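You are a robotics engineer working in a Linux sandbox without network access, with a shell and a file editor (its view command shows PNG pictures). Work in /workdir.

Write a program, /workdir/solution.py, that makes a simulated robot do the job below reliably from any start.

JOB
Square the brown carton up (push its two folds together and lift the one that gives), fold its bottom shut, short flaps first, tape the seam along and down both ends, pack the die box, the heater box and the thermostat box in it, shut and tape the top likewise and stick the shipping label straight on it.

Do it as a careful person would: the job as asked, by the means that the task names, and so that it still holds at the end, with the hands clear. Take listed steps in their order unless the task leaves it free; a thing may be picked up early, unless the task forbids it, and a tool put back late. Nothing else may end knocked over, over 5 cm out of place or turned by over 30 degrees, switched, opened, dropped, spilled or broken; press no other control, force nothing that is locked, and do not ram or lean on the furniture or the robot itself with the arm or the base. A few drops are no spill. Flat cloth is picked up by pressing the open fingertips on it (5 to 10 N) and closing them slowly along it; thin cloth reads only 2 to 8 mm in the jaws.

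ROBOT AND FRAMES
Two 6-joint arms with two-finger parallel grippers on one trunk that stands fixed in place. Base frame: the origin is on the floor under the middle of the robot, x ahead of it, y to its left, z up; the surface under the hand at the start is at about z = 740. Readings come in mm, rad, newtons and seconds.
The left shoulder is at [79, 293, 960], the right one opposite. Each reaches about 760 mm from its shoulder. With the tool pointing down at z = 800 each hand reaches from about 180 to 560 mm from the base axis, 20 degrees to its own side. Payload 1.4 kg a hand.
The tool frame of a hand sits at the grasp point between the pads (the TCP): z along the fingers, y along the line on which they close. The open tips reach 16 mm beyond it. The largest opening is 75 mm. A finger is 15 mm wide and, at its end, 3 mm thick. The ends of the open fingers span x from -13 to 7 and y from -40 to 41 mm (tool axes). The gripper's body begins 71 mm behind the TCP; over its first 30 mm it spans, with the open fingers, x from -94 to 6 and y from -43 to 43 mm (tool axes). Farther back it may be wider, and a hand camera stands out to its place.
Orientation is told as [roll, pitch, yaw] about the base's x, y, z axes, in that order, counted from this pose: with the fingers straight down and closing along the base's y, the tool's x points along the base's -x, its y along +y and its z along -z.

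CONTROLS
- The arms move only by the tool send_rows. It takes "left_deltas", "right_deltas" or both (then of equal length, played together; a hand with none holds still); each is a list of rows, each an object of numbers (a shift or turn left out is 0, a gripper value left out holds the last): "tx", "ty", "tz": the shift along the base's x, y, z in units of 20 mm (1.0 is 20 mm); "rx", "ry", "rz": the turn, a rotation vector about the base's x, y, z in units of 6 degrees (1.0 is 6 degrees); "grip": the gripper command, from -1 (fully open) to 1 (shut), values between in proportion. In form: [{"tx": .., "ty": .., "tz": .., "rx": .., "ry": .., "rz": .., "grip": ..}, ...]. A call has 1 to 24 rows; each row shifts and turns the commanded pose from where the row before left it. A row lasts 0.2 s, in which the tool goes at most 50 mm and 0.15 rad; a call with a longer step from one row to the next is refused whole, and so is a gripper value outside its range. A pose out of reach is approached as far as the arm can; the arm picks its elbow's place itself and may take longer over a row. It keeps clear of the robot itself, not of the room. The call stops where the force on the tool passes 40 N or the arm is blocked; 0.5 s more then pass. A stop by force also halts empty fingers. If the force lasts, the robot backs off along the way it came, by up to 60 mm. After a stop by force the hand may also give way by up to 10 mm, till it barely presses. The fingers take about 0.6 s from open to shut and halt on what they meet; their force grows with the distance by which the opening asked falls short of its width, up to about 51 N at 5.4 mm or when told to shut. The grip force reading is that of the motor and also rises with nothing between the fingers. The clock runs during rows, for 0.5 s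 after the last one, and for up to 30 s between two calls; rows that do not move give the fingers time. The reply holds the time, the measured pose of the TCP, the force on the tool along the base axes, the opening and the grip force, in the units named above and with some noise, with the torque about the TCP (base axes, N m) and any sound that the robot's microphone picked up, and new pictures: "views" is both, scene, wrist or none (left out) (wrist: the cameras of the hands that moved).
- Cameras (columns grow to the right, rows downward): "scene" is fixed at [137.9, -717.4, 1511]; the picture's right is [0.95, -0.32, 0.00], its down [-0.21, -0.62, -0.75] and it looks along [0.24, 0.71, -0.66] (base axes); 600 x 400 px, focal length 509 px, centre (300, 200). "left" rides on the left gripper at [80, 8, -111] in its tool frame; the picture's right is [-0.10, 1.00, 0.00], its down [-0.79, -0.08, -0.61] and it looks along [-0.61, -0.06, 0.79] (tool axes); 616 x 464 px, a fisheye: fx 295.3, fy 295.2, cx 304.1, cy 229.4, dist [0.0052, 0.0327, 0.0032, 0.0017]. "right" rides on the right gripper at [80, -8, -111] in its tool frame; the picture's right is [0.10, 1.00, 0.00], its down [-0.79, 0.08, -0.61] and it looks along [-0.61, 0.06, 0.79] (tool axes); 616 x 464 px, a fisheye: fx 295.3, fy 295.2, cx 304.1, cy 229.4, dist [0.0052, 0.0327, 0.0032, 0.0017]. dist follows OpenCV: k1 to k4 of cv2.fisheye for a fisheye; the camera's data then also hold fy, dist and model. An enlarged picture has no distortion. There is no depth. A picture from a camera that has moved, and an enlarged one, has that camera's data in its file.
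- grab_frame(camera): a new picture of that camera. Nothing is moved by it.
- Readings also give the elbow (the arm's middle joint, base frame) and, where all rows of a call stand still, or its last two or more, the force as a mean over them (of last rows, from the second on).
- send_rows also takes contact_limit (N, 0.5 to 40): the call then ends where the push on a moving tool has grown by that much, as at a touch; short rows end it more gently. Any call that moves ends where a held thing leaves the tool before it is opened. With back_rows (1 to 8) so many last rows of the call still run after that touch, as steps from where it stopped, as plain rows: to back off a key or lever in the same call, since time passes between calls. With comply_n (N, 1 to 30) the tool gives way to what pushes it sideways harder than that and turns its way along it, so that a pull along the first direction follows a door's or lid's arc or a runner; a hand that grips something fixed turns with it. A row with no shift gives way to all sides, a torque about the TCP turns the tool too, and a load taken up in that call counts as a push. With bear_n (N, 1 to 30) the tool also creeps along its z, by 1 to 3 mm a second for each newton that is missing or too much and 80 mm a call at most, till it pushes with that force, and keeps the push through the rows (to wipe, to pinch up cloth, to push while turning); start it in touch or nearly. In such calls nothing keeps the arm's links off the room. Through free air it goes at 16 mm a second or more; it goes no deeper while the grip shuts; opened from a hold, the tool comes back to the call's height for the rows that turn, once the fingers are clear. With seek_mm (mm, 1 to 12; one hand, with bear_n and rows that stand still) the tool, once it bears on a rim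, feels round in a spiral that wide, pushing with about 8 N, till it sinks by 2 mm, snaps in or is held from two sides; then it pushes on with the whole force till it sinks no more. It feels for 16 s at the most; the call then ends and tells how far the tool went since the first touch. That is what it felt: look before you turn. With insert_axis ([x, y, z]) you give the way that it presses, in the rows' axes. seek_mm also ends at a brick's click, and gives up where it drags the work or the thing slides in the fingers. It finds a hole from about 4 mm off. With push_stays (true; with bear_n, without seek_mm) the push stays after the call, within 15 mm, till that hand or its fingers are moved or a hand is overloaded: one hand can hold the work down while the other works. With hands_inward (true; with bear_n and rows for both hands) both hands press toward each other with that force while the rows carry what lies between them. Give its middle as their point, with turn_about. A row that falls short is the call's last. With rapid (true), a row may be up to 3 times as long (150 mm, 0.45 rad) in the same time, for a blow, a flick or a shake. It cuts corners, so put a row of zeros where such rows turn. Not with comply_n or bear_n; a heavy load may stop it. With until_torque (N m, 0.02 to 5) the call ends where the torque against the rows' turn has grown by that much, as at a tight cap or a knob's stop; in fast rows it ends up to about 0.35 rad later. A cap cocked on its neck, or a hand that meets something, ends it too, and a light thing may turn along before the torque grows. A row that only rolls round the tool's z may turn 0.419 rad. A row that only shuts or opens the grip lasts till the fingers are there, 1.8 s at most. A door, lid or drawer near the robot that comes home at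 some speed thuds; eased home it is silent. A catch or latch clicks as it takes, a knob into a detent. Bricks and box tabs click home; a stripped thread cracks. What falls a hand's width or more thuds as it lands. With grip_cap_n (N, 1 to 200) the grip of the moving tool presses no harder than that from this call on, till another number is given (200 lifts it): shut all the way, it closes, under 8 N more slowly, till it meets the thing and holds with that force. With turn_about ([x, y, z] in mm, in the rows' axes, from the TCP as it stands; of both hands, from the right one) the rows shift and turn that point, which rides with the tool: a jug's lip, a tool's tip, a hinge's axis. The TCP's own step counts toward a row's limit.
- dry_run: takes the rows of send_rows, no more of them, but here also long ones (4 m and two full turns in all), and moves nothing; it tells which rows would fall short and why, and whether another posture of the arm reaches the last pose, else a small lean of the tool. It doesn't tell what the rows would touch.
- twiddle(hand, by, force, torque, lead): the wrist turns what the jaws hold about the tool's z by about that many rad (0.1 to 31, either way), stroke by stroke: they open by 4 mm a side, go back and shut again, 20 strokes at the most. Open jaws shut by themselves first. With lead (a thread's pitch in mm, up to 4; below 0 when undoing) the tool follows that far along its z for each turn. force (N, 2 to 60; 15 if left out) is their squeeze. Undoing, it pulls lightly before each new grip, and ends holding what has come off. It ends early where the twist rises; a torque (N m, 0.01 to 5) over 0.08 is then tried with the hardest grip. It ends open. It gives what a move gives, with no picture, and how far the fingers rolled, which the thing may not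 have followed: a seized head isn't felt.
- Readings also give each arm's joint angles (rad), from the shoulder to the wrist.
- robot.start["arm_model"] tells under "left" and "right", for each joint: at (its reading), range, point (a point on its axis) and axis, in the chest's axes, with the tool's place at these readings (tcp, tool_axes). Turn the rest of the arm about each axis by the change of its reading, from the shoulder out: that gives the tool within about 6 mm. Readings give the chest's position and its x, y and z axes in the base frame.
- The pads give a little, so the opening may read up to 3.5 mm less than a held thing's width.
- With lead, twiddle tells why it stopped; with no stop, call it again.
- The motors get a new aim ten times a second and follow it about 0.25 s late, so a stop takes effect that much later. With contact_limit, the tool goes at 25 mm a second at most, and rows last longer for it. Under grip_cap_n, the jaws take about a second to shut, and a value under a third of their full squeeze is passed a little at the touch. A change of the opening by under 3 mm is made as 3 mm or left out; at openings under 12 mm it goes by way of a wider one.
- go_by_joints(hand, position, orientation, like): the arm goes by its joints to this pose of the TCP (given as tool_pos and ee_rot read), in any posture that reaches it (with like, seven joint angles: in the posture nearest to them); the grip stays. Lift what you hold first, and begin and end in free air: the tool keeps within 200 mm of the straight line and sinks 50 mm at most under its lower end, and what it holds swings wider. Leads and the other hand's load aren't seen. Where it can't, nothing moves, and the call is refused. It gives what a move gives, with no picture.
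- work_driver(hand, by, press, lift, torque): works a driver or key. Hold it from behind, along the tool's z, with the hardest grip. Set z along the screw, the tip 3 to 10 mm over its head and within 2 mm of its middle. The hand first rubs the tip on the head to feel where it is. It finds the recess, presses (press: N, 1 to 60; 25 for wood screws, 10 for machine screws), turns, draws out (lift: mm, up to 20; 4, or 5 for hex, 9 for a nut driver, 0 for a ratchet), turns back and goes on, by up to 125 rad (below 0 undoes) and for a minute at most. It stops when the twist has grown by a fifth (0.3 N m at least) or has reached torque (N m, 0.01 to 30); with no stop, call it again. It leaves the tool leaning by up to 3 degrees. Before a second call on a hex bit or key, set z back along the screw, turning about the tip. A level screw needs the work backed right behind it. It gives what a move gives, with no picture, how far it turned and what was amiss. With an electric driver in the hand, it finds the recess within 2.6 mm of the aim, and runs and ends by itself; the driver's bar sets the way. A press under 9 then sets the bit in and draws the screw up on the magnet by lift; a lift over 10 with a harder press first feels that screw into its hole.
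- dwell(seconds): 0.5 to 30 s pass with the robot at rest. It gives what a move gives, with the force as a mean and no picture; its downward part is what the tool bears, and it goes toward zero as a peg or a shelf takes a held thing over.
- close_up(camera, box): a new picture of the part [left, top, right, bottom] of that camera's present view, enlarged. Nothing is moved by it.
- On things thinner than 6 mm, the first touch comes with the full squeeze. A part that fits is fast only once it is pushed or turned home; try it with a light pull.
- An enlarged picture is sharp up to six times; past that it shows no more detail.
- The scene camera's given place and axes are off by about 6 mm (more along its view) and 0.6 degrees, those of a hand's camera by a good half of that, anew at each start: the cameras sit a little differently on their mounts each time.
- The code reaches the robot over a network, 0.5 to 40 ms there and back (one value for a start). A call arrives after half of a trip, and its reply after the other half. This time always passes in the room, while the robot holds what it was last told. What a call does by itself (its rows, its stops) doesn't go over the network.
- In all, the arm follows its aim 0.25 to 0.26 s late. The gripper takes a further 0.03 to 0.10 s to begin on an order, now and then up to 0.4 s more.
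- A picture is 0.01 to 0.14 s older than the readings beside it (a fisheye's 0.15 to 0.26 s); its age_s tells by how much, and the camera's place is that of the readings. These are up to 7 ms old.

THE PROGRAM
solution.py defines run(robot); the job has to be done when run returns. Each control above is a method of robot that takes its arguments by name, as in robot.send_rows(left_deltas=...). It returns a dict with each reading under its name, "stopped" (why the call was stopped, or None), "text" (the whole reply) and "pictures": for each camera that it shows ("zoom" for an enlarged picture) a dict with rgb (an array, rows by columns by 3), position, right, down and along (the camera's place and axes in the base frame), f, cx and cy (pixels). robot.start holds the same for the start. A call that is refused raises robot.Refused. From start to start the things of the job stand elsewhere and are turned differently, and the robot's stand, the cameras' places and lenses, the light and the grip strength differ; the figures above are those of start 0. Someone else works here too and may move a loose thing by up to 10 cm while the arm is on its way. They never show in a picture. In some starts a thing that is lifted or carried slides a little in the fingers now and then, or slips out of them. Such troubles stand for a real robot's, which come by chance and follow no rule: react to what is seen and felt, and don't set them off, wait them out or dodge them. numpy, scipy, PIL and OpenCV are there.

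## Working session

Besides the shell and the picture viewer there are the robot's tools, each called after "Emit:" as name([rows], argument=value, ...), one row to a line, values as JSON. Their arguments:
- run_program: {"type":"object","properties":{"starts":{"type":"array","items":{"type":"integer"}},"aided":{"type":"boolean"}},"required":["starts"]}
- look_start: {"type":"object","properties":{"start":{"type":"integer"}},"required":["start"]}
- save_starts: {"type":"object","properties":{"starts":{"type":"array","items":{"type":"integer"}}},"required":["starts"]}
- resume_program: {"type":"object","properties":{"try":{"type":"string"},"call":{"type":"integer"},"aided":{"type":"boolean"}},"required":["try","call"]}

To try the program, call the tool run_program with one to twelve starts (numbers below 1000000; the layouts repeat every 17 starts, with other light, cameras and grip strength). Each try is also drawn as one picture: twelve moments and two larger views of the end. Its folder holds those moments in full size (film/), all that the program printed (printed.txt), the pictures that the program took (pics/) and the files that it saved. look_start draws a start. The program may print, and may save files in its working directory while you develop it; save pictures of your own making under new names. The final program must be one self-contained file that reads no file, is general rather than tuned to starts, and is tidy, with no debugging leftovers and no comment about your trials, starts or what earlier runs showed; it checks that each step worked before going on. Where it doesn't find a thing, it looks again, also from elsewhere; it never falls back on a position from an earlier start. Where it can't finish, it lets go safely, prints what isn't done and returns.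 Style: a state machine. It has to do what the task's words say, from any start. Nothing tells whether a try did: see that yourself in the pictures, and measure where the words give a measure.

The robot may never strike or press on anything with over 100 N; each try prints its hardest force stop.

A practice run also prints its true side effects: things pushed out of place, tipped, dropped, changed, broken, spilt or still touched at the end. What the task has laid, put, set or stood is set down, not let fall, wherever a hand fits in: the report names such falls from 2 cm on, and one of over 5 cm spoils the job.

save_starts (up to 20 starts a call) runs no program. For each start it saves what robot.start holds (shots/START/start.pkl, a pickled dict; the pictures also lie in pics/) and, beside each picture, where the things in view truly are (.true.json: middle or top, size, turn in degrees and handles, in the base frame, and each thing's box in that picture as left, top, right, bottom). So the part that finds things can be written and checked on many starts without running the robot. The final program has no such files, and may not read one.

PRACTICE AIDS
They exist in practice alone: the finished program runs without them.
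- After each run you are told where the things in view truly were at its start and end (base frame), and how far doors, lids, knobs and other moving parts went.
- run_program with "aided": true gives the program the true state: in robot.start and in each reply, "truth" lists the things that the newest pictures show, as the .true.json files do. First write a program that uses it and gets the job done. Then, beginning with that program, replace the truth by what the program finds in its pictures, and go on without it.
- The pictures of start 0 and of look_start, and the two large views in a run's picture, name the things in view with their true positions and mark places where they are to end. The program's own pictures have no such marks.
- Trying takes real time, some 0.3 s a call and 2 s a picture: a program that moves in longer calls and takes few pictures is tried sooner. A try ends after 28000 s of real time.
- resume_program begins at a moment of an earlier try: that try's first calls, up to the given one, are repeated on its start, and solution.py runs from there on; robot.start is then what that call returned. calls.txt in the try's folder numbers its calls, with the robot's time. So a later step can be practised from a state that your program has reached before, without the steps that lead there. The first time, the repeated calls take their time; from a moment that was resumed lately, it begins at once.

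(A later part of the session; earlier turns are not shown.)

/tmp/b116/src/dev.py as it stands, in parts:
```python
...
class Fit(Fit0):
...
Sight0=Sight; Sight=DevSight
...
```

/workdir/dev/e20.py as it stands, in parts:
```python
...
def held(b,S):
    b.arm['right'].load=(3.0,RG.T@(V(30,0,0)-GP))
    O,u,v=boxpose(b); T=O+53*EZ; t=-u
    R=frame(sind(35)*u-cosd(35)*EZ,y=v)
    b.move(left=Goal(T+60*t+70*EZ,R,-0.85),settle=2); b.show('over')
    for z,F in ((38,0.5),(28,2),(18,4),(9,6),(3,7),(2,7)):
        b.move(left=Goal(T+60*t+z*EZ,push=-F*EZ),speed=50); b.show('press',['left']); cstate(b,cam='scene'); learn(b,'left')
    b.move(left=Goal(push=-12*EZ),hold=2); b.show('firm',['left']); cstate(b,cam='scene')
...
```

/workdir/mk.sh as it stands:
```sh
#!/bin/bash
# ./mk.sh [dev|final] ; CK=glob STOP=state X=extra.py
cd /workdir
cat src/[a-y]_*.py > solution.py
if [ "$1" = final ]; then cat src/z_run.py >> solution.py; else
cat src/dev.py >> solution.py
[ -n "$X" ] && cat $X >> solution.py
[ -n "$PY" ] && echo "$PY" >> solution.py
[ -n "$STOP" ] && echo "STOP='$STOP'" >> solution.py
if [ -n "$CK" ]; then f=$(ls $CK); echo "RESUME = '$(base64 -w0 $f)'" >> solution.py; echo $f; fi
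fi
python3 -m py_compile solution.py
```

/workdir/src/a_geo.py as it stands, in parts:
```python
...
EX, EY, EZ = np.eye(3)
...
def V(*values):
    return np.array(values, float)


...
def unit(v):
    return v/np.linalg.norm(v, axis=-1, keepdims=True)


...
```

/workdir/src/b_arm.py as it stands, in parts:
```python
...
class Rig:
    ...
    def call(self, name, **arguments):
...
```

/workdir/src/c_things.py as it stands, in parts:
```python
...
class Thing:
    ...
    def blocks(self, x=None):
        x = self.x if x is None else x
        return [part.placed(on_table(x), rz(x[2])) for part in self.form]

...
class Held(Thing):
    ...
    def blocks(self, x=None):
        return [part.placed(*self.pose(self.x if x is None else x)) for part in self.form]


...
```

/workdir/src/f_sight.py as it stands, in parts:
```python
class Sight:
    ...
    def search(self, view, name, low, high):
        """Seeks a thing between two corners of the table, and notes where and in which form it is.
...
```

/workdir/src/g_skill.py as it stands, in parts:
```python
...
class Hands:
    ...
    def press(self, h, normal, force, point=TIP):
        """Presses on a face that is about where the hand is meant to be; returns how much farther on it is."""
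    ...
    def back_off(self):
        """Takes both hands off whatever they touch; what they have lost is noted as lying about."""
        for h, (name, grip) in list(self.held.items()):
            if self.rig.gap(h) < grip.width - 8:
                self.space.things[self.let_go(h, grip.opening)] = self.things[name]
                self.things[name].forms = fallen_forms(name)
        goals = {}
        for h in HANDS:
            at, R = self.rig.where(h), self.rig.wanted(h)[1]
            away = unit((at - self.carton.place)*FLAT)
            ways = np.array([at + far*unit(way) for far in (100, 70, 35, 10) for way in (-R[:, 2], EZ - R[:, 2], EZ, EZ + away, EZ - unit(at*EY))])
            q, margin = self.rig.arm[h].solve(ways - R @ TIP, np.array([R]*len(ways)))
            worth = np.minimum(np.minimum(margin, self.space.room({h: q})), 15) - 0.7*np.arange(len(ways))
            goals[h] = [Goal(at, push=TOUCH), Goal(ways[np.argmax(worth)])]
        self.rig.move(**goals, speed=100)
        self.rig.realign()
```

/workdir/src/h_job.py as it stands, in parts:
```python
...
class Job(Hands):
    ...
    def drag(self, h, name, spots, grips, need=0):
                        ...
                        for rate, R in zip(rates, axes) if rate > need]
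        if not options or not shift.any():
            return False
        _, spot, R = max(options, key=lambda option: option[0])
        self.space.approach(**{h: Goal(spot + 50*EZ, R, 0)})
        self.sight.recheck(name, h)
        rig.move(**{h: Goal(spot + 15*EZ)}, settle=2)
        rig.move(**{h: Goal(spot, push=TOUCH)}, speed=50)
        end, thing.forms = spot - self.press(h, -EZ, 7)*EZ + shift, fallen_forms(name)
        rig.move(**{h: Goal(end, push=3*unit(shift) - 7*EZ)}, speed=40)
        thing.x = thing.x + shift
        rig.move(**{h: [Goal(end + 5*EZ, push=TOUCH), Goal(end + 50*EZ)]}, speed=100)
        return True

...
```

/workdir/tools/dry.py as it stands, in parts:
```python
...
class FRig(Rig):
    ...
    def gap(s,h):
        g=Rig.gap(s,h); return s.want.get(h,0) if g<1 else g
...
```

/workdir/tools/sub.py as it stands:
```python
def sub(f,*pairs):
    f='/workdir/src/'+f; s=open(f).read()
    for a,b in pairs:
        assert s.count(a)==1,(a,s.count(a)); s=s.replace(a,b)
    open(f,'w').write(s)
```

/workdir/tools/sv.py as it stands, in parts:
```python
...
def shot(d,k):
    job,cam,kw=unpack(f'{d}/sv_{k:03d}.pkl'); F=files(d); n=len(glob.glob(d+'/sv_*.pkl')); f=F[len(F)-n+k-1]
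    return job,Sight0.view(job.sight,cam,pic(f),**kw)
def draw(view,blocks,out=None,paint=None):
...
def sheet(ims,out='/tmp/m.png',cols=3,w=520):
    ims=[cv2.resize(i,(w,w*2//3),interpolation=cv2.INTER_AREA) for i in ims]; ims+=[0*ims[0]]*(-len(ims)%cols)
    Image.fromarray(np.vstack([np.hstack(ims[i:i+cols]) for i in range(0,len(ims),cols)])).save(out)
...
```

```bash
cd /workdir; python - <<'E'
exec(open('tools/sub.py').read())
sub('h_job.py',("self.press(h, -EZ, 7)*EZ + shift","self.press(h, -EZ, 10)*EZ + shift"),("push=3*unit(shift) - 7*EZ","push=4*unit(shift) - 10*EZ"))
sub('g_skill.py',("""        for h, (name, grip) in list(self.held.items()):
            if self.rig.gap(h) < grip.width - 8:""","""        self.rig.call('dwell', seconds=0.6)
        for h, (name, grip) in list(self.held.items()):
            if self.rig.gap(h) < grip.width - 8:"""))
E
grep -n "dwell" tools/fake.py tools/dry.py | head; grep -n "back_off" src/*.py; PY="MAXT=14" ./mk.sh
```

```text
tools/fake.py:21:    def dwell(s,seconds): s.now['clock']+=seconds; s.now['text']=''; return s.now
src/g_skill.py:331:    def back_off(self):
src/h_job.py:98:        self.back_off()
```

Emit:
run_program(starts=[71,72,73,74,75,77,78,79], aided=true)

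```text
start 71: the program ran to its end; ended at 1434 s after 917 calls; force stops 0; side effects: none; picture: runs/121_start71/film.png
truly, at the start (base frame, mm): die box middle [385.0, 82.0, 760.0], turned -60.0 degrees; brown carton inside top [324.0, -94.0, 813.0], turned -126.0 degrees; heater box middle [282.0, 313.0, 758.0], turned -129.0 degrees; thermostat box middle [363.0, 203.0, 759.0], turned -85.0 degrees; shipping label middle [493.0, 151.0, 815.0], turned -90.0 degrees; brown carton left bottom flap middle [311.0, -48.0, 748.0], turned to 0.0 degrees (shut 90.0, open 0.0); brown carton front bottom flap middle [290.0, -70.0, 742.0], turned to 0.0 degrees (shut 90.0, open 0.0); brown carton left wall middle [378.0, -96.0, 748.0], turned to 2.0 degrees (shut 90.0, open 0.0); brown carton back bottom flap middle [209.0, -184.0, 751.0], turned to 0.0 degrees (shut 90.0, open 0.0); brown carton back wall middle [279.0, -234.0, 751.0], turned to 178.0 degrees (shut 90.0, open 0.0); brown carton left top flap middle [445.0, -144.0, 748.0], turned to 0.0 degrees (shut 90.0, open 0.0); label feeder middle [519.0, 151.0, 777.0], turned -90.0 degrees; brown carton front top flap middle [431.0, -170.0, 742.0], turned to 0.0 degrees (shut 90.0, open 0.0); brown carton right wall middle [262.0, -259.0, 744.0], turned to 2.0 degrees (shut 90.0, open 0.0); brown carton back top flap middle [350.0, -284.0, 751.0], turned to 0.0 degrees (shut 90.0, open 0.0); brown carton right top flap middle [329.0, -307.0, 744.0], turned to -0.0 degrees (shut 90.0, open 0.0)
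truly, at the end (base frame, mm): brown carton middle [453.0, -97.0, 792.0], turned -67.0 degrees; shipping label middle [359.0, -137.0, 845.0], turned -159.0 degrees; red tape gun middle [451.0, -456.0, 769.0], turned -1.0 degrees; label feeder middle [519.0, 151.0, 777.0], turned -90.0 degrees
truly, parts that move: brown carton left bottom flap turns from 90 (shut) to 0 (open) degrees: 0 at the start, 0 to 141.1 on the way, 89.7 at the end; brown carton front bottom flap turns from 90 (shut) to 0 (open) degrees: 0 at the start, 0 to 90.4 on the way, 90 at the end; brown carton left wall turns from 90 (shut) to 0 (open) degrees: 2 at the start, 2 to 135 on the way, 89 at the end; brown carton back bottom flap turns from 90 (shut) to 0 (open) degrees: 0 at the start, 0 to 90.3 on the way, 90 at the end; brown carton back wall turns from 90 (shut) to 0 (open) degrees: 178 at the start, 45 to 178 on the way, 91 at the end; brown carton left top flap turns from 90 (shut) to 0 (open) degrees: 0 at the start, 0 to 138.5 on the way, 89.8 at the end; brown carton front top flap turns from 90 (shut) to 0 (open) degrees: 0 at the start, -1.6 to 90.4 on the way, 90.2 at the end; brown carton right wall turns from 90 (shut) to 0 (open) degrees: 2 at the start, 2 to 135 on the way, 89 at the end
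tape end: the right hand was stopped: stopped in row 6 (right hand): the held thing left the tool; the commanded pose is now the measured one
check tape: the tape isn't on the seam
The job is done.
calls 917 t 1434

start 72: the program ran to its end; ended at 1240 s after 788 calls; force stops 0; side effects: none; picture: runs/121_start72/film.png
truly, at the start (base frame, mm): brown carton middle [420.0, -60.0, 742.0], turned -78.0 degrees; die box middle [342.0, 129.0, 760.0], turned -169.0 degrees; brown carton inside top [377.0, -69.0, 813.0], turned -78.0 degrees; heater box middle [417.0, 368.0, 758.0], turned -17.0 degrees; thermostat box middle [333.0, 237.0, 759.0], turned 17.0 degrees; shipping label middle [516.0, 141.0, 815.0], turned -75.0 degrees; brown carton left bottom flap middle [334.0, -48.0, 748.0], turned to 0.0 degrees (shut 90.0, open 0.0); brown carton front bottom flap middle [336.0, -78.0, 742.0], turned to 0.0 degrees (shut 90.0, open 0.0); brown carton left wall middle [414.0, -31.0, 748.0], turned to 2.0 degrees (shut 90.0, open 0.0); brown carton back bottom flap middle [364.0, -215.0, 751.0], turned to 0.0 degrees (shut 90.0, open 0.0); brown carton back wall middle [449.0, -197.0, 751.0], turned to 178.0 degrees (shut 90.0, open 0.0); brown carton left top flap middle [495.0, -14.0, 748.0], turned to 0.0 degrees (shut 90.0, open 0.0); brown carton front top flap middle [505.0, -43.0, 742.0], turned to 0.0 degrees (shut 90.0, open 0.0); label feeder middle [541.0, 148.0, 777.0], turned -75.0 degrees; brown carton back top flap middle [533.0, -180.0, 751.0], turned to 0.0 degrees (shut 90.0, open 0.0); red tape gun middle [432.0, -400.0, 769.0], turned 32.0 degrees
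truly, at the end (base frame, mm): brown carton middle [455.0, -72.0, 792.0], turned -51.0 degrees; shipping label middle [380.0, -133.0, 846.0], turned -142.0 degrees; red tape gun middle [437.0, -397.0, 769.0], turned 32.0 degrees; brown carton right wall middle [463.0, -197.0, 792.0], turned to 89.0 degrees (shut 90.0, open 0.0); brown carton right top flap middle [440.0, -169.0, 839.0], turned to 89.9 degrees (shut 90.0, open 0.0); label feeder middle [541.0, 148.0, 777.0], turned -75.0 degrees; brown carton back wall middle [344.0, -163.0, 792.0], turned to 91.0 degrees (shut 90.0, open 0.0); brown carton back top flap middle [372.0, -141.0, 843.0], turned to 90.0 degrees (shut 90.0, open 0.0); brown carton left top flap middle [359.0, -65.0, 839.0], turned to 89.9 degrees (shut 90.0, open 0.0); brown carton back bottom flap middle [372.0, -141.0, 742.0], turned to 90.0 degrees (shut 90.0, open 0.0); brown carton front top flap middle [427.0, -94.0, 843.0], turned to 90.2 degrees (shut 90.0, open 0.0); brown carton left wall middle [336.0, -38.0, 792.0], turned to 89.0 degrees (shut 90.0, open 0.0); brown carton left bottom flap middle [359.0, -65.0, 745.0], turned to 89.7 degrees (shut 90.0, open 0.0)
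truly, parts that move: brown carton left bottom flap turns from 90 (shut) to 0 (open) degrees: 0 at the start, 0 to 141 on the way, 89.7 at the end; brown carton front bottom flap turns from 90 (shut) to 0 (open) degrees: 0 at the start, -0.1 to 90.4 on the way, 90 at the end; brown carton left wall turns from 90 (shut) to 0 (open) degrees: 2 at the start, 2 to 135 on the way, 89 at the end; brown carton back bottom flap turns from 90 (shut) to 0 (open) degrees: 0 at the start, -0.3 to 90.3 on the way, 90 at the end; brown carton back wall turns from 90 (shut) to 0 (open) degrees: 178 at the start, 45 to 178 on the way, 91 at the end; brown carton left top flap turns from 90 (shut) to 0 (open) degrees: 0 at the start, -0.5 to 138.5 on the way, 89.9 at the end; brown carton front top flap turns from 90 (shut) to 0 (open) degrees: 0 at the start, -2 to 90.4 on the way, 90.2 at the end; brown carton back top flap turns from 90 (shut) to 0 (open) degrees: 0 at the start, -0.1 to 90.4 on the way, 90 at the end
The job is done.
calls 788 t 1240

start 73: the program ran to its end; ended at 1325 s after 857 calls; force stops 0; side effects: none; picture: runs/121_start73/film.png
truly, at the start (base frame, mm): brown carton middle [368.0, -143.0, 742.0], turned -84.0 degrees; die box middle [306.0, 45.0, 760.0], turned 86.0 degrees; brown carton inside top [323.0, -148.0, 813.0], turned -84.0 degrees; heater box middle [243.0, 207.0, 758.0], turned 63.0 degrees; thermostat box middle [463.0, 58.0, 759.0], turned -14.0 degrees; shipping label middle [462.0, 190.0, 815.0], turned -101.0 degrees; brown carton back wall middle [383.0, -282.0, 751.0], turned to 178.0 degrees (shut 90.0, open 0.0); brown carton back bottom flap middle [298.0, -291.0, 751.0], turned to 0.0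 degrees (shut 90.0, open 0.0); brown carton front bottom flap middle [282.0, -152.0, 742.0], turned to 0.0 degrees (shut 90.0, open 0.0); brown carton left wall middle [364.0, -113.0, 748.0], turned to 2.0 degrees (shut 90.0, open 0.0); brown carton left bottom flap middle [282.0, -122.0, 748.0], turned to 0.0 degrees (shut 90.0, open 0.0); brown carton back top flap middle [469.0, -272.0, 751.0], turned to 0.0 degrees (shut 90.0, open 0.0); brown carton front top flap middle [453.0, -133.0, 742.0], turned to 0.0 degrees (shut 90.0, open 0.0); brown carton left top flap middle [446.0, -103.0, 748.0], turned to 0.0 degrees (shut 90.0, open 0.0); label feeder middle [488.0, 185.0, 777.0], turned -101.0 degrees; red tape gun middle [408.0, -545.0, 769.0], turned 16.0 degrees
truly, at the end (base frame, mm): brown carton middle [455.0, -92.0, 792.0], turned -66.0 degrees; shipping label middle [365.0, -135.0, 845.0], turned -157.0 degrees; red tape gun middle [417.0, -550.0, 769.0], turned 17.0 degrees; brown carton right wall middle [430.0, -215.0, 792.0], turned to 89.0 degrees (shut 90.0, open 0.0); label feeder middle [488.0, 185.0, 777.0], turned -101.0 degrees; brown carton right top flap middle [416.0, -183.0, 839.0], turned to 89.9 degrees (shut 90.0, open 0.0); brown carton left top flap middle [363.0, -61.0, 839.0], turned to 89.9 degrees (shut 90.0, open 0.0); brown carton back wall middle [324.0, -152.0, 792.0], turned to 91.0 degrees (shut 90.0, open 0.0); brown carton back top flap middle [357.0, -138.0, 843.0], turned to 90.0 degrees (shut 90.0, open 0.0); brown carton left wall middle [349.0, -29.0, 792.0], turned to 89.0 degrees (shut 90.0, open 0.0)
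truly, parts that move: brown carton back wall turns from 90 (shut) to 0 (open) degrees: 178 at the start, 45 to 178 on the way, 91 at the end; brown carton back bottom flap turns from 90 (shut) to 0 (open) degrees: 0 at the start, 0 to 90.3 on the way, 90 at the end; brown carton front bottom flap turns from 90 (shut) to 0 (open) degrees: 0 at the start, 0 to 90.4 on the way, 90 at the end; brown carton left wall turns from 90 (shut) to 0 (open) degrees: 2 at the start, 2 to 135 on the way, 89 at the end; brown carton left bottom flap turns from 90 (shut) to 0 (open) degrees: 0 at the start, 0 to 141.2 on the way, 89.7 at the end; brown carton back top flap turns from 90 (shut) to 0 (open) degrees: 0 at the start, 0 to 90.4 on the way, 90 at the end; brown carton front top flap turns from 90 (shut) to 0 (open) degrees: 0 at the start, -1.5 to 90.4 on the way, 90.2 at the end; brown carton left top flap turns from 90 (shut) to 0 (open) degrees: 0 at the start, 0 to 138.3 on the way, 89.9 at the end
square up: the carton doesn't open
The job is done.
calls 857 t 1325

start 74: the program ran to its end; ended at 1659 s after 1072 calls; force stops 0; side effects: none; picture: runs/121_start74/film.png
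truly, at the start (base frame, mm): brown carton middle [443.0, -40.0, 742.0], turned -69.0 degrees; die box middle [438.0, 140.0, 760.0], turned -147.0 degrees; brown carton inside top [402.0, -56.0, 813.0], turned -69.0 degrees; heater box middle [418.0, 330.0, 758.0], turned -87.0 degrees; thermostat box middle [602.0, 91.0, 759.0], turned -126.0 degrees; shipping label middle [577.0, 272.0, 815.0], turned -53.0 degrees; brown carton left bottom flap middle [356.0, -41.0, 748.0], turned to 0.0 degrees (shut 90.0, open 0.0); brown carton front bottom flap middle [363.0, -70.0, 742.0], turned to 0.0 degrees (shut 90.0, open 0.0); brown carton left wall middle [433.0, -12.0, 748.0], turned to 2.0 degrees (shut 90.0, open 0.0); brown carton back bottom flap middle [412.0, -201.0, 751.0], turned to 0.0 degrees (shut 90.0, open 0.0); brown carton right bottom flap middle [426.0, -228.0, 744.0], turned to -0.0 degrees (shut 90.0, open 0.0); brown carton left top flap middle [510.0, 17.0, 748.0], turned to 0.0 degrees (shut 90.0, open 0.0); brown carton back wall middle [493.0, -171.0, 751.0], turned to 178.0 degrees (shut 90.0, open 0.0); brown carton front top flap middle [524.0, -9.0, 742.0], turned to 0.0 degrees (shut 90.0, open 0.0); brown carton right wall middle [503.0, -199.0, 744.0], turned to 2.0 degrees (shut 90.0, open 0.0); brown carton back top flap middle [573.0, -140.0, 751.0], turned to 0.0 degrees (shut 90.0, open 0.0)
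truly, at the end (base frame, mm): brown carton middle [481.0, -87.0, 792.0], turned -66.0 degrees; shipping label middle [394.0, -135.0, 845.0], turned -156.0 degrees; label feeder middle [598.0, 287.0, 777.0], turned -53.0 degrees; red tape gun middle [533.0, -361.0, 769.0], turned 23.0 degrees
truly, parts that move: brown carton left bottom flap turns from 90 (shut) to 0 (open) degrees: 0 at the start, 0 to 140.9 on the way, 89.7 at the end; brown carton front bottom flap turns from 90 (shut) to 0 (open) degrees: 0 at the start, 0 to 90.4 on the way, 90 at the end; brown carton left wall turns from 90 (shut) to 0 (open) degrees: 2 at the start, 2 to 135 on the way, 89 at the end; brown carton back bottom flap turns from 90 (shut) to 0 (open) degrees: 0 at the start, -0.1 to 90.4 on the way, 90 at the end; brown carton right bottom flap turns from 90 (shut) to 0 (open) degrees: -0 at the start, -0 to 139.6 on the way, 89.7 at the end; brown carton left top flap turns from 90 (shut) to 0 (open) degrees: 0 at the start, 0 to 138.5 on the way, 90 at the end; brown carton back wall turns from 90 (shut) to 0 (open) degrees: 178 at the start, 45 to 178 on the way, 91 at the end; brown carton front top flap turns from 90 (shut) to 0 (open) degrees: 0 at the start, -0.9 to 90.4 on the way, 90.2 at the end
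square up: the carton doesn't open
square up: the fingers slip over the fold
square up: the fingers slip over the fold
square up: the carton doesn't open
ready box: the die box is no longer where it was
ready box: the die box is no longer where it was
ready box: the die box is no longer where it was
ready box: the die box is no longer where it was
ready box: the die box has moved
The job is done.
calls 1072 t 1659

start 75: the program ran to its end; ended at 1318 s after 859 calls; force stops 0; side effects: none; picture: runs/121_start75/film.png
truly, at the start (base frame, mm): brown carton middle [395.0, -84.0, 742.0], turned -103.0 degrees; die box middle [309.0, 111.0, 760.0], turned -2.0 degrees; brown carton inside top [351.0, -74.0, 813.0], turned -103.0 degrees; heater box middle [246.0, 216.0, 758.0], turned -96.0 degrees; thermostat box middle [367.0, 236.0, 759.0], turned -125.0 degrees; shipping label middle [493.0, 194.0, 815.0], turned -114.0 degrees; brown carton left bottom flap middle [321.0, -36.0, 748.0], turned to 0.0 degrees (shut 90.0, open 0.0); brown carton front bottom flap middle [310.0, -65.0, 742.0], turned to 0.0 degrees (shut 90.0, open 0.0); brown carton left wall middle [401.0, -55.0, 748.0], turned to 2.0 degrees (shut 90.0, open 0.0); label feeder middle [517.0, 184.0, 777.0], turned -114.0 degrees; brown carton back bottom flap middle [280.0, -201.0, 751.0], turned to 0.0 degrees (shut 90.0, open 0.0); brown carton back wall middle [364.0, -220.0, 751.0], turned to 178.0 degrees (shut 90.0, open 0.0); brown carton left top flap middle [482.0, -73.0, 748.0], turned to 0.0 degrees (shut 90.0, open 0.0); brown carton front top flap middle [479.0, -103.0, 742.0], turned to 0.0 degrees (shut 90.0, open 0.0); brown carton back top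 flap middle [448.0, -239.0, 751.0], turned to 0.0 degrees (shut 90.0, open 0.0); leaflet middle [675.0, -159.0, 873.0], turned -77.0 degrees
truly, at the end (base frame, mm): brown carton middle [465.0, -120.0, 792.0], turned -89.0 degrees; shipping label middle [366.0, -125.0, 845.0], turned -179.0 degrees; red tape gun middle [394.0, -500.0, 769.0], turned 13.0 degrees; brown carton right wall middle [395.0, -224.0, 792.0], turned to 89.0 degrees (shut 90.0, open 0.0); brown carton right top flap middle [394.0, -189.0, 839.0], turned to 89.9 degrees (shut 90.0, open 0.0); brown carton back top flap middle [357.0, -124.0, 843.0], turned to 90.3 degrees (shut 90.0, open 0.0); brown carton back wall middle [322.0, -125.0, 792.0], turned to 91.0 degrees (shut 90.0, open 0.0); brown carton back bottom flap middle [357.0, -124.0, 742.0], turned to 90.0 degrees (shut 90.0, open 0.0); brown carton front top flap middle [429.0, -120.0, 843.0], turned to 90.2 degrees (shut 90.0, open 0.0)
truly, parts that move: brown carton left bottom flap turns from 90 (shut) to 0 (open) degrees: 0 at the start, 0 to 141.3 on the way, 89.7 at the end; brown carton front bottom flap turns from 90 (shut) to 0 (open) degrees: 0 at the start, -0.4 to 90.4 on the way, 90 at the end; brown carton left wall turns from 90 (shut) to 0 (open) degrees: 2 at the start, 2 to 135 on the way, 89 at the end; brown carton back bottom flap turns from 90 (shut) to 0 (open) degrees: 0 at the start, -1.5 to 90.4 on the way, 90 at the end; brown carton back wall turns from 90 (shut) to 0 (open) degrees: 178 at the start, 45 to 178 on the way, 91 at the end; brown carton left top flap turns from 90 (shut) to 0 (open) degrees: 0 at the start, 0 to 138.5 on the way, 89.9 at the end; brown carton front top flap turns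 from 90 (shut) to 0 (open) degrees: 0 at the start, -0.8 to 90.4 on the way, 90.2 at the end; brown carton back top flap turns from 90 (shut) to 0 (open) degrees: 0 at the start, 0 to 90.4 on the way, 90.3 at the end
pack: the left hand was stopped: stopped in row 5 (left hand): the held thing left the tool; the commanded pose is now the measured one
The job is done.
calls 859 t 1318

start 77: the program ran to its end; ended at 1283 s after 840 calls; force stops 0; side effects: none; picture: runs/121_start77/film.png
truly, at the start (base frame, mm): brown carton middle [420.0, -150.0, 742.0], turned -98.0 degrees; die box middle [254.0, 74.0, 760.0], turned -20.0 degrees; brown carton inside top [376.0, -144.0, 813.0], turned -98.0 degrees; heater box middle [304.0, 228.0, 758.0], turned -44.0 degrees; thermostat box middle [379.0, 88.0, 759.0], turned 90.0 degrees; shipping label middle [468.0, 97.0, 815.0], turned -101.0 degrees; brown carton back bottom flap middle [315.0, -277.0, 751.0], turned to 0.0 degrees (shut 90.0, open 0.0); brown carton front bottom flap middle [335.0, -138.0, 742.0], turned to 0.0 degrees (shut 90.0, open 0.0); brown carton left bottom flap middle [343.0, -109.0, 748.0], turned to 0.0 degrees (shut 90.0, open 0.0); brown carton back wall middle [400.0, -289.0, 751.0], turned to 178.0 degrees (shut 90.0, open 0.0); brown carton left wall middle [424.0, -120.0, 748.0], turned to 2.0 degrees (shut 90.0, open 0.0); label feeder middle [494.0, 92.0, 777.0], turned -101.0 degrees; brown carton back top flap middle [486.0, -301.0, 751.0], turned to 0.0 degrees (shut 90.0, open 0.0); brown carton front top flap middle [506.0, -162.0, 742.0], turned to 0.0 degrees (shut 90.0, open 0.0); brown carton left top flap middle [506.0, -132.0, 748.0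], turned to 0.0 degrees (shut 90.0, open 0.0); leaflet middle [692.0, -260.0, 873.0], turned -84.0 degrees
truly, at the end (base frame, mm): brown carton middle [455.0, -87.0, 792.0], turned -65.0 degrees; shipping label middle [365.0, -134.0, 845.0], turned -156.0 degrees; red tape gun middle [400.0, -537.0, 769.0], turned 30.0 degrees; label feeder middle [494.0, 92.0, 777.0], turned -102.0 degrees; brown carton left top flap middle [363.0, -58.0, 839.0], turned to 89.8 degrees (shut 90.0, open 0.0); brown carton left wall middle [347.0, -26.0, 792.0], turned to 89.1 degrees (shut 90.0, open 0.0); brown carton front top flap middle [423.0, -102.0, 843.0], turned to 90.1 degrees (shut 90.0, open 0.0); brown carton right wall middle [434.0, -210.0, 792.0], turned to 89.1 degrees (shut 90.0, open 0.0); brown carton right top flap middle [419.0, -178.0, 839.0], turned to 89.8 degrees (shut 90.0, open 0.0); brown carton back top flap middle [359.0, -135.0, 843.0], turned to 89.8 degrees (shut 90.0, open 0.0); brown carton back wall middle [326.0, -150.0, 792.0], turned to 90.9 degrees (shut 90.0, open 0.0)
truly, parts that move: brown carton back bottom flap turns from 90 (shut) to 0 (open) degrees: 0 at the start, 0 to 90.4 on the way, 90 at the end; brown carton front bottom flap turns from 90 (shut) to 0 (open) degrees: 0 at the start, 0 to 90.4 on the way, 90 at the end; brown carton left bottom flap turns from 90 (shut) to 0 (open) degrees: 0 at the start, 0 to 141.5 on the way, 89.7 at the end; brown carton back wall turns from 90 (shut) to 0 (open) degrees: 178 at the start, 45 to 178 on the way, 90.9 at the end; brown carton left wall turns from 90 (shut) to 0 (open) degrees: 2 at the start, 2 to 135 on the way, 89.1 at the end; brown carton back top flap turns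 from 90 (shut) to 0 (open) degrees: 0 at the start, -2.8 to 90.4 on the way, 89.8 at the end; brown carton front top flap turns from 90 (shut) to 0 (open) degrees: 0 at the start, -1.1 to 90.4 on the way, 90.1 at the end; brown carton left top flap turns from 90 (shut) to 0 (open) degrees: 0 at the start, 0 to 138.3 on the way, 89.8 at the end
tape end: the left and right hand was stopped: stopped in row 8 (left hand): the arm was blocked (hand on something outside); the commanded pose is now the measured one
check tape: the tape isn't on the seam
check tape: the left and right hand was stopped: stopped in row 15 (right hand): the arm was blocked; the commanded pose is now the measured one
The job is done.
calls 840 t 1283

start 78: the program ran to its end; ended at 1207 s after 770 calls; force stops 0; side effects: none; picture: runs/121_start78/film.png
truly, at the start (base frame, mm): brown carton middle [368.0, -74.0, 742.0], turned -63.0 degrees; die box middle [282.0, 146.0, 760.0], turned -143.0 degrees; brown carton inside top [328.0, -94.0, 813.0], turned -63.0 degrees; heater box middle [409.0, 325.0, 758.0], turned 6.0 degrees; thermostat box middle [402.0, 158.0, 759.0], turned -73.0 degrees; shipping label middle [513.0, 164.0, 815.0], turned -62.0 degrees; brown carton left bottom flap middle [281.0, -85.0, 748.0], turned to 0.0 degrees (shut 90.0, open 0.0); brown carton front bottom flap middle [291.0, -114.0, 742.0], turned to 0.0 degrees (shut 90.0, open 0.0); brown carton left wall middle [354.0, -47.0, 748.0], turned to 2.0 degrees (shut 90.0, open 0.0); brown carton back bottom flap middle [356.0, -238.0, 751.0], turned to 0.0 degrees (shut 90.0, open 0.0); brown carton back wall middle [432.0, -198.0, 751.0], turned to 178.0 degrees (shut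 90.0, open 0.0); brown carton left top flap middle [427.0, -9.0, 748.0], turned to 0.0 degrees (shut 90.0, open 0.0); brown carton front top flap middle [444.0, -34.0, 742.0], turned to 0.0 degrees (shut 90.0, open 0.0); label feeder middle [536.0, 176.0, 777.0], turned -62.0 degrees; brown carton back top flap middle [509.0, -158.0, 751.0], turned to 0.0 degrees (shut 90.0, open 0.0); red tape gun middle [476.0, -448.0, 769.0], turned 2.0 degrees
truly, at the end (base frame, mm): brown carton middle [454.0, -87.0, 792.0], turned -66.0 degrees; shipping label middle [366.0, -133.0, 845.0], turned -157.0 degrees; red tape gun middle [482.0, -450.0, 769.0], turned 2.0 degrees; brown carton right wall middle [429.0, -210.0, 792.0], turned to 89.0 degrees (shut 90.0, open 0.0); brown carton right top flap middle [415.0, -178.0, 839.0], turned to 90.0 degrees (shut 90.0, open 0.0); brown carton back wall middle [323.0, -147.0, 792.0], turned to 91.0 degrees (shut 90.0, open 0.0); brown carton back top flap middle [356.0, -132.0, 843.0], turned to 90.3 degrees (shut 90.0, open 0.0); brown carton back bottom flap middle [356.0, -132.0, 742.0], turned to 90.0 degrees (shut 90.0, open 0.0); brown carton front top flap middle [421.0, -101.0, 843.0], turned to 90.2 degrees (shut 90.0, open 0.0); label feeder middle [536.0, 176.0, 777.0], turned -62.0 degrees; brown carton left top flap middle [363.0, -56.0, 839.0], turned to 90.0 degrees (shut 90.0, open 0.0); brown carton left wall middle [348.0, -24.0, 792.0], turned to 89.0 degrees (shut 90.0, open 0.0); brown carton left bottom flap middle [363.0, -56.0, 745.0], turned to 89.7 degrees (shut 90.0, open 0.0)
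truly, parts that move: brown carton left bottom flap turns from 90 (shut) to 0 (open) degrees: 0 at the start, 0 to 141.1 on the way, 89.7 at the end; brown carton front bottom flap turns from 90 (shut) to 0 (open) degrees: 0 at the start, 0 to 90.4 on the way, 90 at the end; brown carton left wall turns from 90 (shut) to 0 (open) degrees: 2 at the start, 2 to 135 on the way, 89 at the end; brown carton back bottom flap turns from 90 (shut) to 0 (open) degrees: 0 at the start, 0 to 90.4 on the way, 90 at the end; brown carton back wall turns from 90 (shut) to 0 (open) degrees: 178 at the start, 45 to 178 on the way, 91 at the end; brown carton left top flap turns from 90 (shut) to 0 (open) degrees: 0 at the start, 0 to 138.5 on the way, 90 at the end; brown carton front top flap turns from 90 (shut) to 0 (open) degrees: 0 at the start, -1.1 to 90.4 on the way, 90.2 at the end; brown carton back top flap turns from 90 (shut) to 0 (open) degrees: 0 at the start, 0 to 90.4 on the way, 90.3 at the end
The job is done.
calls 770 t 1207

start 79: the program ran to its end; ended at 1446 s after 932 calls; force stops 0; side effects: none; picture: runs/121_start79/film.png
truly, at the start (base frame, mm): die box middle [212.0, 156.0, 760.0], turned -121.0 degrees; brown carton inside top [430.0, -81.0, 813.0], turned 179.0 degrees; heater box middle [341.0, 222.0, 758.0], turned -165.0 degrees; thermostat box middle [443.0, 64.0, 759.0], turned -47.0 degrees; shipping label middle [460.0, 195.0, 815.0], turned -90.0 degrees; brown carton back wall middle [289.0, -122.0, 751.0], turned to 178.0 degrees (shut 90.0, open 0.0); brown carton back bottom flap middle [291.0, -36.0, 751.0], turned to 0.0 degrees (shut 90.0, open 0.0); brown carton right bottom flap middle [261.0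, -39.0, 744.0], turned to -0.0 degrees (shut 90.0, open 0.0); label feeder middle [486.0, 195.0, 777.0], turned -90.0 degrees; brown carton back top flap middle [287.0, -208.0, 751.0], turned to 0.0 degrees (shut 90.0, open 0.0); brown carton front bottom flap middle [431.0, -39.0, 742.0], turned to 0.0 degrees (shut 90.0, open 0.0); brown carton left wall middle [459.0, -126.0, 748.0], turned to 2.0 degrees (shut 90.0, open 0.0); brown carton left bottom flap middle [461.0, -44.0, 748.0], turned to 0.0 degrees (shut 90.0, open 0.0); brown carton front top flap middle [427.0, -212.0, 742.0], turned to 0.0 degrees (shut 90.0, open 0.0); brown carton left top flap middle [457.0, -209.0, 748.0], turned to 0.0 degrees (shut 90.0, open 0.0); red tape gun middle [364.0, -466.0, 769.0], turned 10.0 degrees
truly, at the end (base frame, mm): brown carton middle [453.0, -91.0, 792.0], turned -65.0 degrees; shipping label middle [366.0, -135.0, 845.0], turned -155.0 degrees; red tape gun middle [376.0, -468.0, 769.0], turned 10.0 degrees; label feeder middle [486.0, 195.0, 777.0], turned -90.0 degrees; brown carton right wall middle [432.0, -215.0, 792.0], turned to 89.0 degrees (shut 90.0, open 0.0); brown carton right top flap middle [417.0, -183.0, 839.0], turned to 90.0 degrees (shut 90.0, open 0.0); brown carton back wall middle [324.0, -154.0, 792.0], turned to 91.0 degrees (shut 90.0, open 0.0); brown carton left top flap middle [361.0, -63.0, 839.0], turned to 90.0 degrees (shut 90.0, open 0.0); brown carton back top flap middle [357.0, -139.0, 843.0], turned to 90.3 degrees (shut 90.0, open 0.0); brown carton left wall middle [345.0, -31.0, 792.0], turned to 89.0 degrees (shut 90.0, open 0.0); brown carton back bottom flap middle [357.0, -139.0, 742.0], turned to 90.0 degrees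 (shut 90.0, open 0.0); brown carton front top flap middle [421.0, -106.0, 843.0], turned to 90.2 degrees (shut 90.0, open 0.0)
truly, parts that move: brown carton back wall turns from 90 (shut) to 0 (open) degrees: 178 at the start, 45 to 178 on the way, 91 at the end; brown carton back bottom flap turns from 90 (shut) to 0 (open) degrees: 0 at the start, -0.1 to 90.4 on the way, 90 at the end; brown carton right bottom flap turns from 90 (shut) to 0 (open) degrees: -0 at the start, -0 to 139.5 on the way, 89.7 at the end; brown carton back top flap turns from 90 (shut) to 0 (open) degrees: 0 at the start, -0.1 to 90.4 on the way, 90.3 at the end; brown carton front bottom flap turns from 90 (shut) to 0 (open) degrees: 0 at the start, 0 to 90.4 on the way, 90 at the end; brown carton left wall turns from 90 (shut) to 0 (open) degrees: 2 at the start, 2 to 135 on the way, 89 at the end; brown carton left bottom flap turns from 90 (shut) to 0 (open) degrees: 0 at the start, 0 to 142.6 on the way, 89.7 at the end; brown carton front top flap turns from 90 (shut) to 0 (open) degrees: 0 at the start, -0.9 to 90.4 on the way, 90.2 at the end
square up: the carton doesn't open
The job is done.
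calls 932 t 1446
```

```bash
cd /workdir; tar czf bak/src_121.tgz src; n=$(grep -n "TROUBLE the die box is no longer" runs/121_start74/log.txt | head -1 | cut -d: -f1); sed -n "$((n-18)),$((n+62))p" runs/121_start74/log.txt | cut -c1-150 | grep -v -E "make_way|back_off|LOCATE (carton|label|heater|thermo)"
```

```text
[565] pic#107 scene C[342,-123,792]y88t90 kb=90 lb=90 lw=88 rb=90
=== find_box call 565 t883
[566] pic#108 scene C[342,-123,792]y88t90 kb=90 lb=90 lw=88 rb=90
[567] pic#109 scene C[342,-123,792]y88t90 kb=90 lb=90 lw=88 rb=90
[568] pic#110 scene C[342,-123,792]y88t90 kb=90 lb=90 lw=88 rb=90
[569] pic#111 scene C[342,-123,792]y88t90 kb=90 lb=90 lw=88 rb=90
[570] pic#112 scene C[342,-123,792]y88t90 kb=90 lb=90 lw=88 rb=90
   LOCATE die box x=[ 505.  247. -105.] err=[ 6.2 26.9  0.7]
=== ready_box call 570 t883
[571] t892 grasp:1531<take:1554<move_box:1946<ready_box | l [490 217 830] e[-5.8 3.1 2 ] r1 F[-3 2 -0] g0
[572] t893 grasp:1531<take:1554<move_box:1946<ready_box | l [495 215 827] e[-1.2 1 -1.5] r1 F[-4 3 0] g75
[573] pic#113 left C[342,-123,792]y88t90 fb=90 kb=90 rb=90
   RECHECK die box x=[ 505.  247. -105.] err=[ 6.2 26.9  0.7] m0.43 s0.96 n29
TROUBLE the die box is no longer where it was ['ready_box:2234', 'move_box:1946', 'take:1554', 'grasp:1532', 'recheck:2475', 'recheck:1270', 'expect:3
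=== find_box call 573 t893
[576] pic#114 scene C[342,-123,792]y88t90 kb=90 lw=88 rb=90
[577] pic#115 scene C[342,-123,792]y88t90 kb=90 lw=88 rb=90
[578] pic#116 scene C[342,-123,792]y88t90 kb=90 lw=88 rb=90
[579] pic#117 scene C[342,-123,792]y88t90 kb=90 lw=88 rb=90
[580] pic#118 scene C[342,-123,792]y88t90 kb=90 lw=88 rb=90
   LOCATE die box x=[ 505.  246. -105.] err=[ 5.9 26.1  0.7]
=== ready_box call 580 t897
[581] t902 grasp:1531<take:1554<move_box:1946<ready_box | l [500 212 830] e[ 4.1 -1 1.4] r1 F[ 0 -0 1] g75
[582] pic#119 left C[342,-123,792]y88t90 fb=90 kb=90 rb=90
   RECHECK die box x=[ 505.  246. -105.] err=[ 5.9 26.1  0.7] m0.43 s0.94 n29
TROUBLE the die box is no longer where it was ['ready_box:2234', 'move_box:1946', 'take:1554', 'grasp:1532', 'recheck:2475', 'recheck:1270', 'expect:3
=== find_box call 582 t902
[585] pic#120 scene C[342,-123,792]y88t90 kb=90 rb=90
[586] pic#121 scene C[342,-123,792]y88t90 kb=90 rb=90
[587] pic#122 scene C[342,-123,792]y88t90 kb=90 rb=90
[588] pic#123 scene C[342,-123,792]y88t90 kb=90 rb=90
[589] pic#124 scene C[342,-123,792]y88t90 kb=90 rb=90
   LOCATE die box x=[ 505.  246. -105.] err=[ 5.9 26.1  0.7]
=== ready_box call 589 t906
[590] t910 grasp:1531<take:1554<move_box:1946<ready_box | l [497 211 829] e[ 0.8 -2.2 0.8] r1 F[ 1 -0 1] g75
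[591] pic#125 left C[342,-123,792]y88t90 fb=90 kb=90 lb=90 rb=90
   RECHECK die box x=[ 505.  246. -105.] err=[ 5.9 26.1  0.7] m0.44 s0.93 n29
TROUBLE the die box is no longer where it was ['ready_box:2234', 'move_box:1946', 'take:1554', 'grasp:1532', 'recheck:2475', 'recheck:1270', 'expect:3
=== find_box call 591 t910
[594] pic#126 scene C[342,-123,792]y88t90 kb=90 rb=90
[595] pic#127 scene C[342,-123,792]y88t90 kb=90 rb=90
[596] pic#128 scene C[342,-123,792]y88t90 kb=90 rb=90
[597] pic#129 scene C[342,-123,792]y88t90 kb=90 rb=90
[598] pic#130 scene C[342,-123,792]y88t90 kb=90 rb=90
   LOCATE die box x=[ 505.  246. -105.] err=[ 5.9 26.1  0.7]
=== ready_box call 598 t914
[599] t919 grasp:1531<take:1554<move_box:1946<ready_box | l [499 211 829] e[ 3 -2.5 0.4] r1 F[0 0 2] g75
[600] pic#131 left C[342,-123,792]y88t90 fb=90 kb=90 lb=90 rb=90
   RECHECK die box x=[ 505.  246. -105.] err=[ 5.9 26.1  0.7] m0.43 s0.96 n29
TROUBLE the die box is no longer where it was ['ready_box:2234', 'move_box:1946', 'take:1554', 'grasp:1532', 'recheck:2475', 'recheck:1270', 'expect:3
=== find_box call 600 t919
[603] pic#132 scene C[342,-123,792]y88t90 kb=90 rb=90
[604] pic#133 scene C[342,-123,792]y88t90 kb=90 rb=90
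[605] pic#134 scene C[342,-123,792]y88t90 kb=90 rb=90
[606] pic#135 scene C[342,-123,792]y88t90 kb=90 rb=90
[607] pic#136 scene C[342,-123,792]y88t90 kb=90 rb=90
```

```bash
cd /workdir; n=$(grep -n "TROUBLE.*blocked" runs/121_start77/log.txt | head -1 | cut -d: -f1); sed -n "$((n-5)),$((n+28))p" runs/121_start77/log.txt | cut -c1-210
```

```text
[698] t1068 clamp:1363<shift_carton:1434<tape_end:2133 | r [ 486 -206 809] e[-5.3 -1 -1.2] r1 F[-2 -1 0] g0
[698] t1068 clamp:1363<shift_carton:1434<tape_end:2133 | l [302 -47 810] e[ 1.4 -0.5 -0.3] r1 F[-1 0 -1] g0 | r [ 486 -206 809] e[-5.3 -1 -1.2] r1 F[-2 -1 0] g0
[699] t1070 clamp:1371<shift_carton:1434<tape_end:2133 | l [318 -58 810] e[1.6 2.1 0.3] r1 F[-1 -0 -2] g0 | r [ 474 -194 802] e[-2 -1.9 -7.9] r1 F[-0 -1 -0] g0
[700] TEXT ['stopped in row 8 (left hand): the arm was blocked (hand on something outside); the commanded pose is now the measured one']
[700] t1073 clamp:1378<shift_carton:1434<tape_end:2133 | l [304 -46 810] e[0 0 0] r0 F[-1 1 -1] g0 | r [ 449 -199 812] e[0 0 0] r0 F[-0 -1 -0] g0
TROUBLE the left and right hand was stopped: stopped in row 8 (left hand): the arm was blocked (hand on something outside); the commanded pose is now the measured one ['tape_end:2133', 'shift_carton:1434', 'cla
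=== ready_gun call 700 t1073
[702] t1076 back_off:1623<recover:1724 | l [271 -6 896] e[ 0.7 -1 1.1] r0 F[ 2 -1 -0] g0 | r [ 442 -256 891] e[-1.4 2.5 -1.3] r1 F[-0 0 -1] g0
   REALIGN {'left', 'right'}
[705] t1081 make_way:775<seek:1235<find_gun:1840<ready_g | l [ 398 148 1149] e[-2 -0.2 0.1] r0 F[ 0 -1 -2] g0 | r [ 356 -574 1219] e[-6.3 5.3 -3.8] r2 F[-0 1 -1] g0
[706] pic#148 scene C[431,-71,792]y-45t90 ft=90 kt=90 lt=90 lw=89
   LOCATE tape gun x=[ 402. -544.   48.] err=?
=== check_tape call 706 t1081
[707] pic#149 scene C[431,-71,792]y-45t90 ft=90 kt=90 lt=90 lw=89
   LOCATE carton x=[ 376. -121. -226.   90.    0.    0.    0.    0.] err=?
   SHOWS 0.41
TROUBLE shows
TROUBLE the tape isn't on the seam ['check_tape:2186', 'expect:35']
=== tape_end call 707 t1081
[709] t1086 back_off:1623<recover:1724 | l [ 317 179 1204] e[-1.6 0.2 2.3] r1 F[-0 -1 -1] g0 | r [ 313 -541 1266] e[ 0.7 -4.1 7.2] r2 F[ 0 0 -1] g0
[710] pic#150 scene C[431,-71,792]y-45t90
   LOCATE carton x=[ 376. -121. -226.   90.    0.    0.    0.    0.] err=?
[711] pic#151 scene C[431,-71,792]y-45t90
   LOCATE tape gun x=[ 402. -544.   48.] err=?
[712] t1092 grasp:1531<take:1554<tape_end:2136 | r [ 355 -627 810] e[ 0.2 -1.9 0.1] r1 F[-0 0 1] g0
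[713] t1093 grasp:1531<take:1554<tape_end:2136 | r [ 352 -621 810] e[-2 3.8 -0.1] r2 F[-1 2 0] g52
[714] pic#152 right C[431,-71,792]y-45t90
   RECHECK tape gun x=[ 398. -546.   47.] err=[-9.6 -1.8 -1. ] m1.00 s0.59 n131
[715] t1094 grasp:1533<take:1554<tape_end:2136 | r [ 359 -617 789] e[-0.4 -0.5 -1.6] r0 F[0 0 1] g52
[716] t1095 grasp:1534<take:1554<tape_end:2136 | r [ 370 -607 767] e[-0.1 -2.7 2.4] r1 F[-1 -2 3] g52
[717] t1098 grasp:1539<take:1554<tape_end:2136 | r [ 377 -601 754] e[ 0.7 -2.7 2.2] r1 F[-1 -2 4] g22
[718] t1099 take:1555<tape_end:2136 | r [ 368 -605 780] e[ -1.4 0 -12.5] r1 F[ 1 -0 -6] g22
[719] t1102 tape_end:2149 | l [340 -81 915] e[ 2.5 0.5 -5.3] r1 F[ 0 -1 0] g0
[721] t1110 tape_end:2149 | r [ 466 -204 1088] e[-11.1 -1.3 -9.4] r3 F[ 3 0 -2] g22
```

```bash
cd /workdir; grep -n -A7 "TROUBLE.*row 15" runs/121_start77/log.txt | cut -c1-230; grep -B6 "TROUBLE.*row 15" runs/121_start77/log.txt | cut -c1-200; cat > /tmp/t.py <<'E'
exec(open('tools/sv.py').read())
name='die box'; ims=[]
for k in (112,113,118):
    job,view=shot('runs/121_start74',k); th=job.things[name]; print(th.x)
    if k!=113: Sight0.search(job.sight,view,name,th.x[:2]-150,th.x[:2]+150)
    ims.append(draw(view,th.blocks()))
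    th.x=V(499,220,-106); ims.append(draw(view,th.blocks()))
    f=Fit([view],[th],job.sight.bias,job.sight.spread,(14,8,5,3,3)); print(k,f.match,f.sight,f.states[0])
sheet(ims,cols=3)
E
python /tmp/t.py
```

```text
948:TROUBLE the left and right hand was stopped: stopped in row 15 (right hand): the arm was blocked; the commanded pose is now the measured one ['check_tape:2183', 'stand_aside:1308', 'make_way:775', 'travel:724', 'move:2439', 'm
949-=== check_tape call 763 t1170
950-[765] t1174 back_off:1623<recover:1724 | l [ 269 148 1031] e[-0.4 1.2 -6.3] r1 F[-1 1 -1] g70 | r [ 29 -755 1198] e[-0.3 1.8 3.8] r0 F[-1 -1 -2] g52
951-   REALIGN {'left', 'right'}
952-[768] t1177 make_way:775<stand_aside:1308<check_tape:218 | l [ 298 196 1070] e[ 2 -0.4 4.5] r1 F[ 1 -1 2] g70
953-[769] pic#156 scene C[431,-71,792]y-45t90 ft=90 kt=90 lb=90 lt=90 lw=89
954-   LOCATE carton x=[ 377. -122. -226.   91.    0.    0.    0.    0.] err=?
955-   SHOWS 1.0
[760] t1163 lower:1581<put:1599<tape_end:2178 | r [ 362 -606 768] e[3.8 1.7 5 ] r1 F[-3 1 3] g22
[761] t1165 let_go:1591<leave:1605<put:1600<tape_end:217 | r [ 370 -600 753] e[5.7 1.4 3.9] r2 F[-3 3 4] g52
[762] t1166 leave:1606<put:1600<tape_end:2178 | r [ 337 -633 828] e[4.6 0.4 4 ] r2 F[-0 -0 -1] g52
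=== check_tape call 762 t1166
[763] TEXT ['stopped in row 15 (right hand): the arm was blocked; the commanded pose is now the measured one']
[763] t1170 make_way:775<stand_aside:1308<check_tape:218 | l [269 217 967] e[0 0 0] r0 F[1 0 0] g70 | r [ 15 -837 1137] e[0 0 0] r0 F[0 1 1] g52
TROUBLE the left and right hand was stopped: stopped in row 15 (right hand): the arm was blocked; the commanded pose is now the measured one ['check_tape:2183', 'stand_aside:1308', 'make_way:775', 'tr
[ 480.  220. -105.]
112 0.6481481361454049 0.8999850169163848 [ 497.7  220.8 -105.7]
[ 505.2  246.9 -105.3]
113 0.7903225678980231 0.9841113791844573 [ 497.5  220.7 -106.1]
[ 505.2  246.9 -105.3]
118 0.6885245788766463 0.9999836232192915 [ 497.4  220.  -105.6]
```

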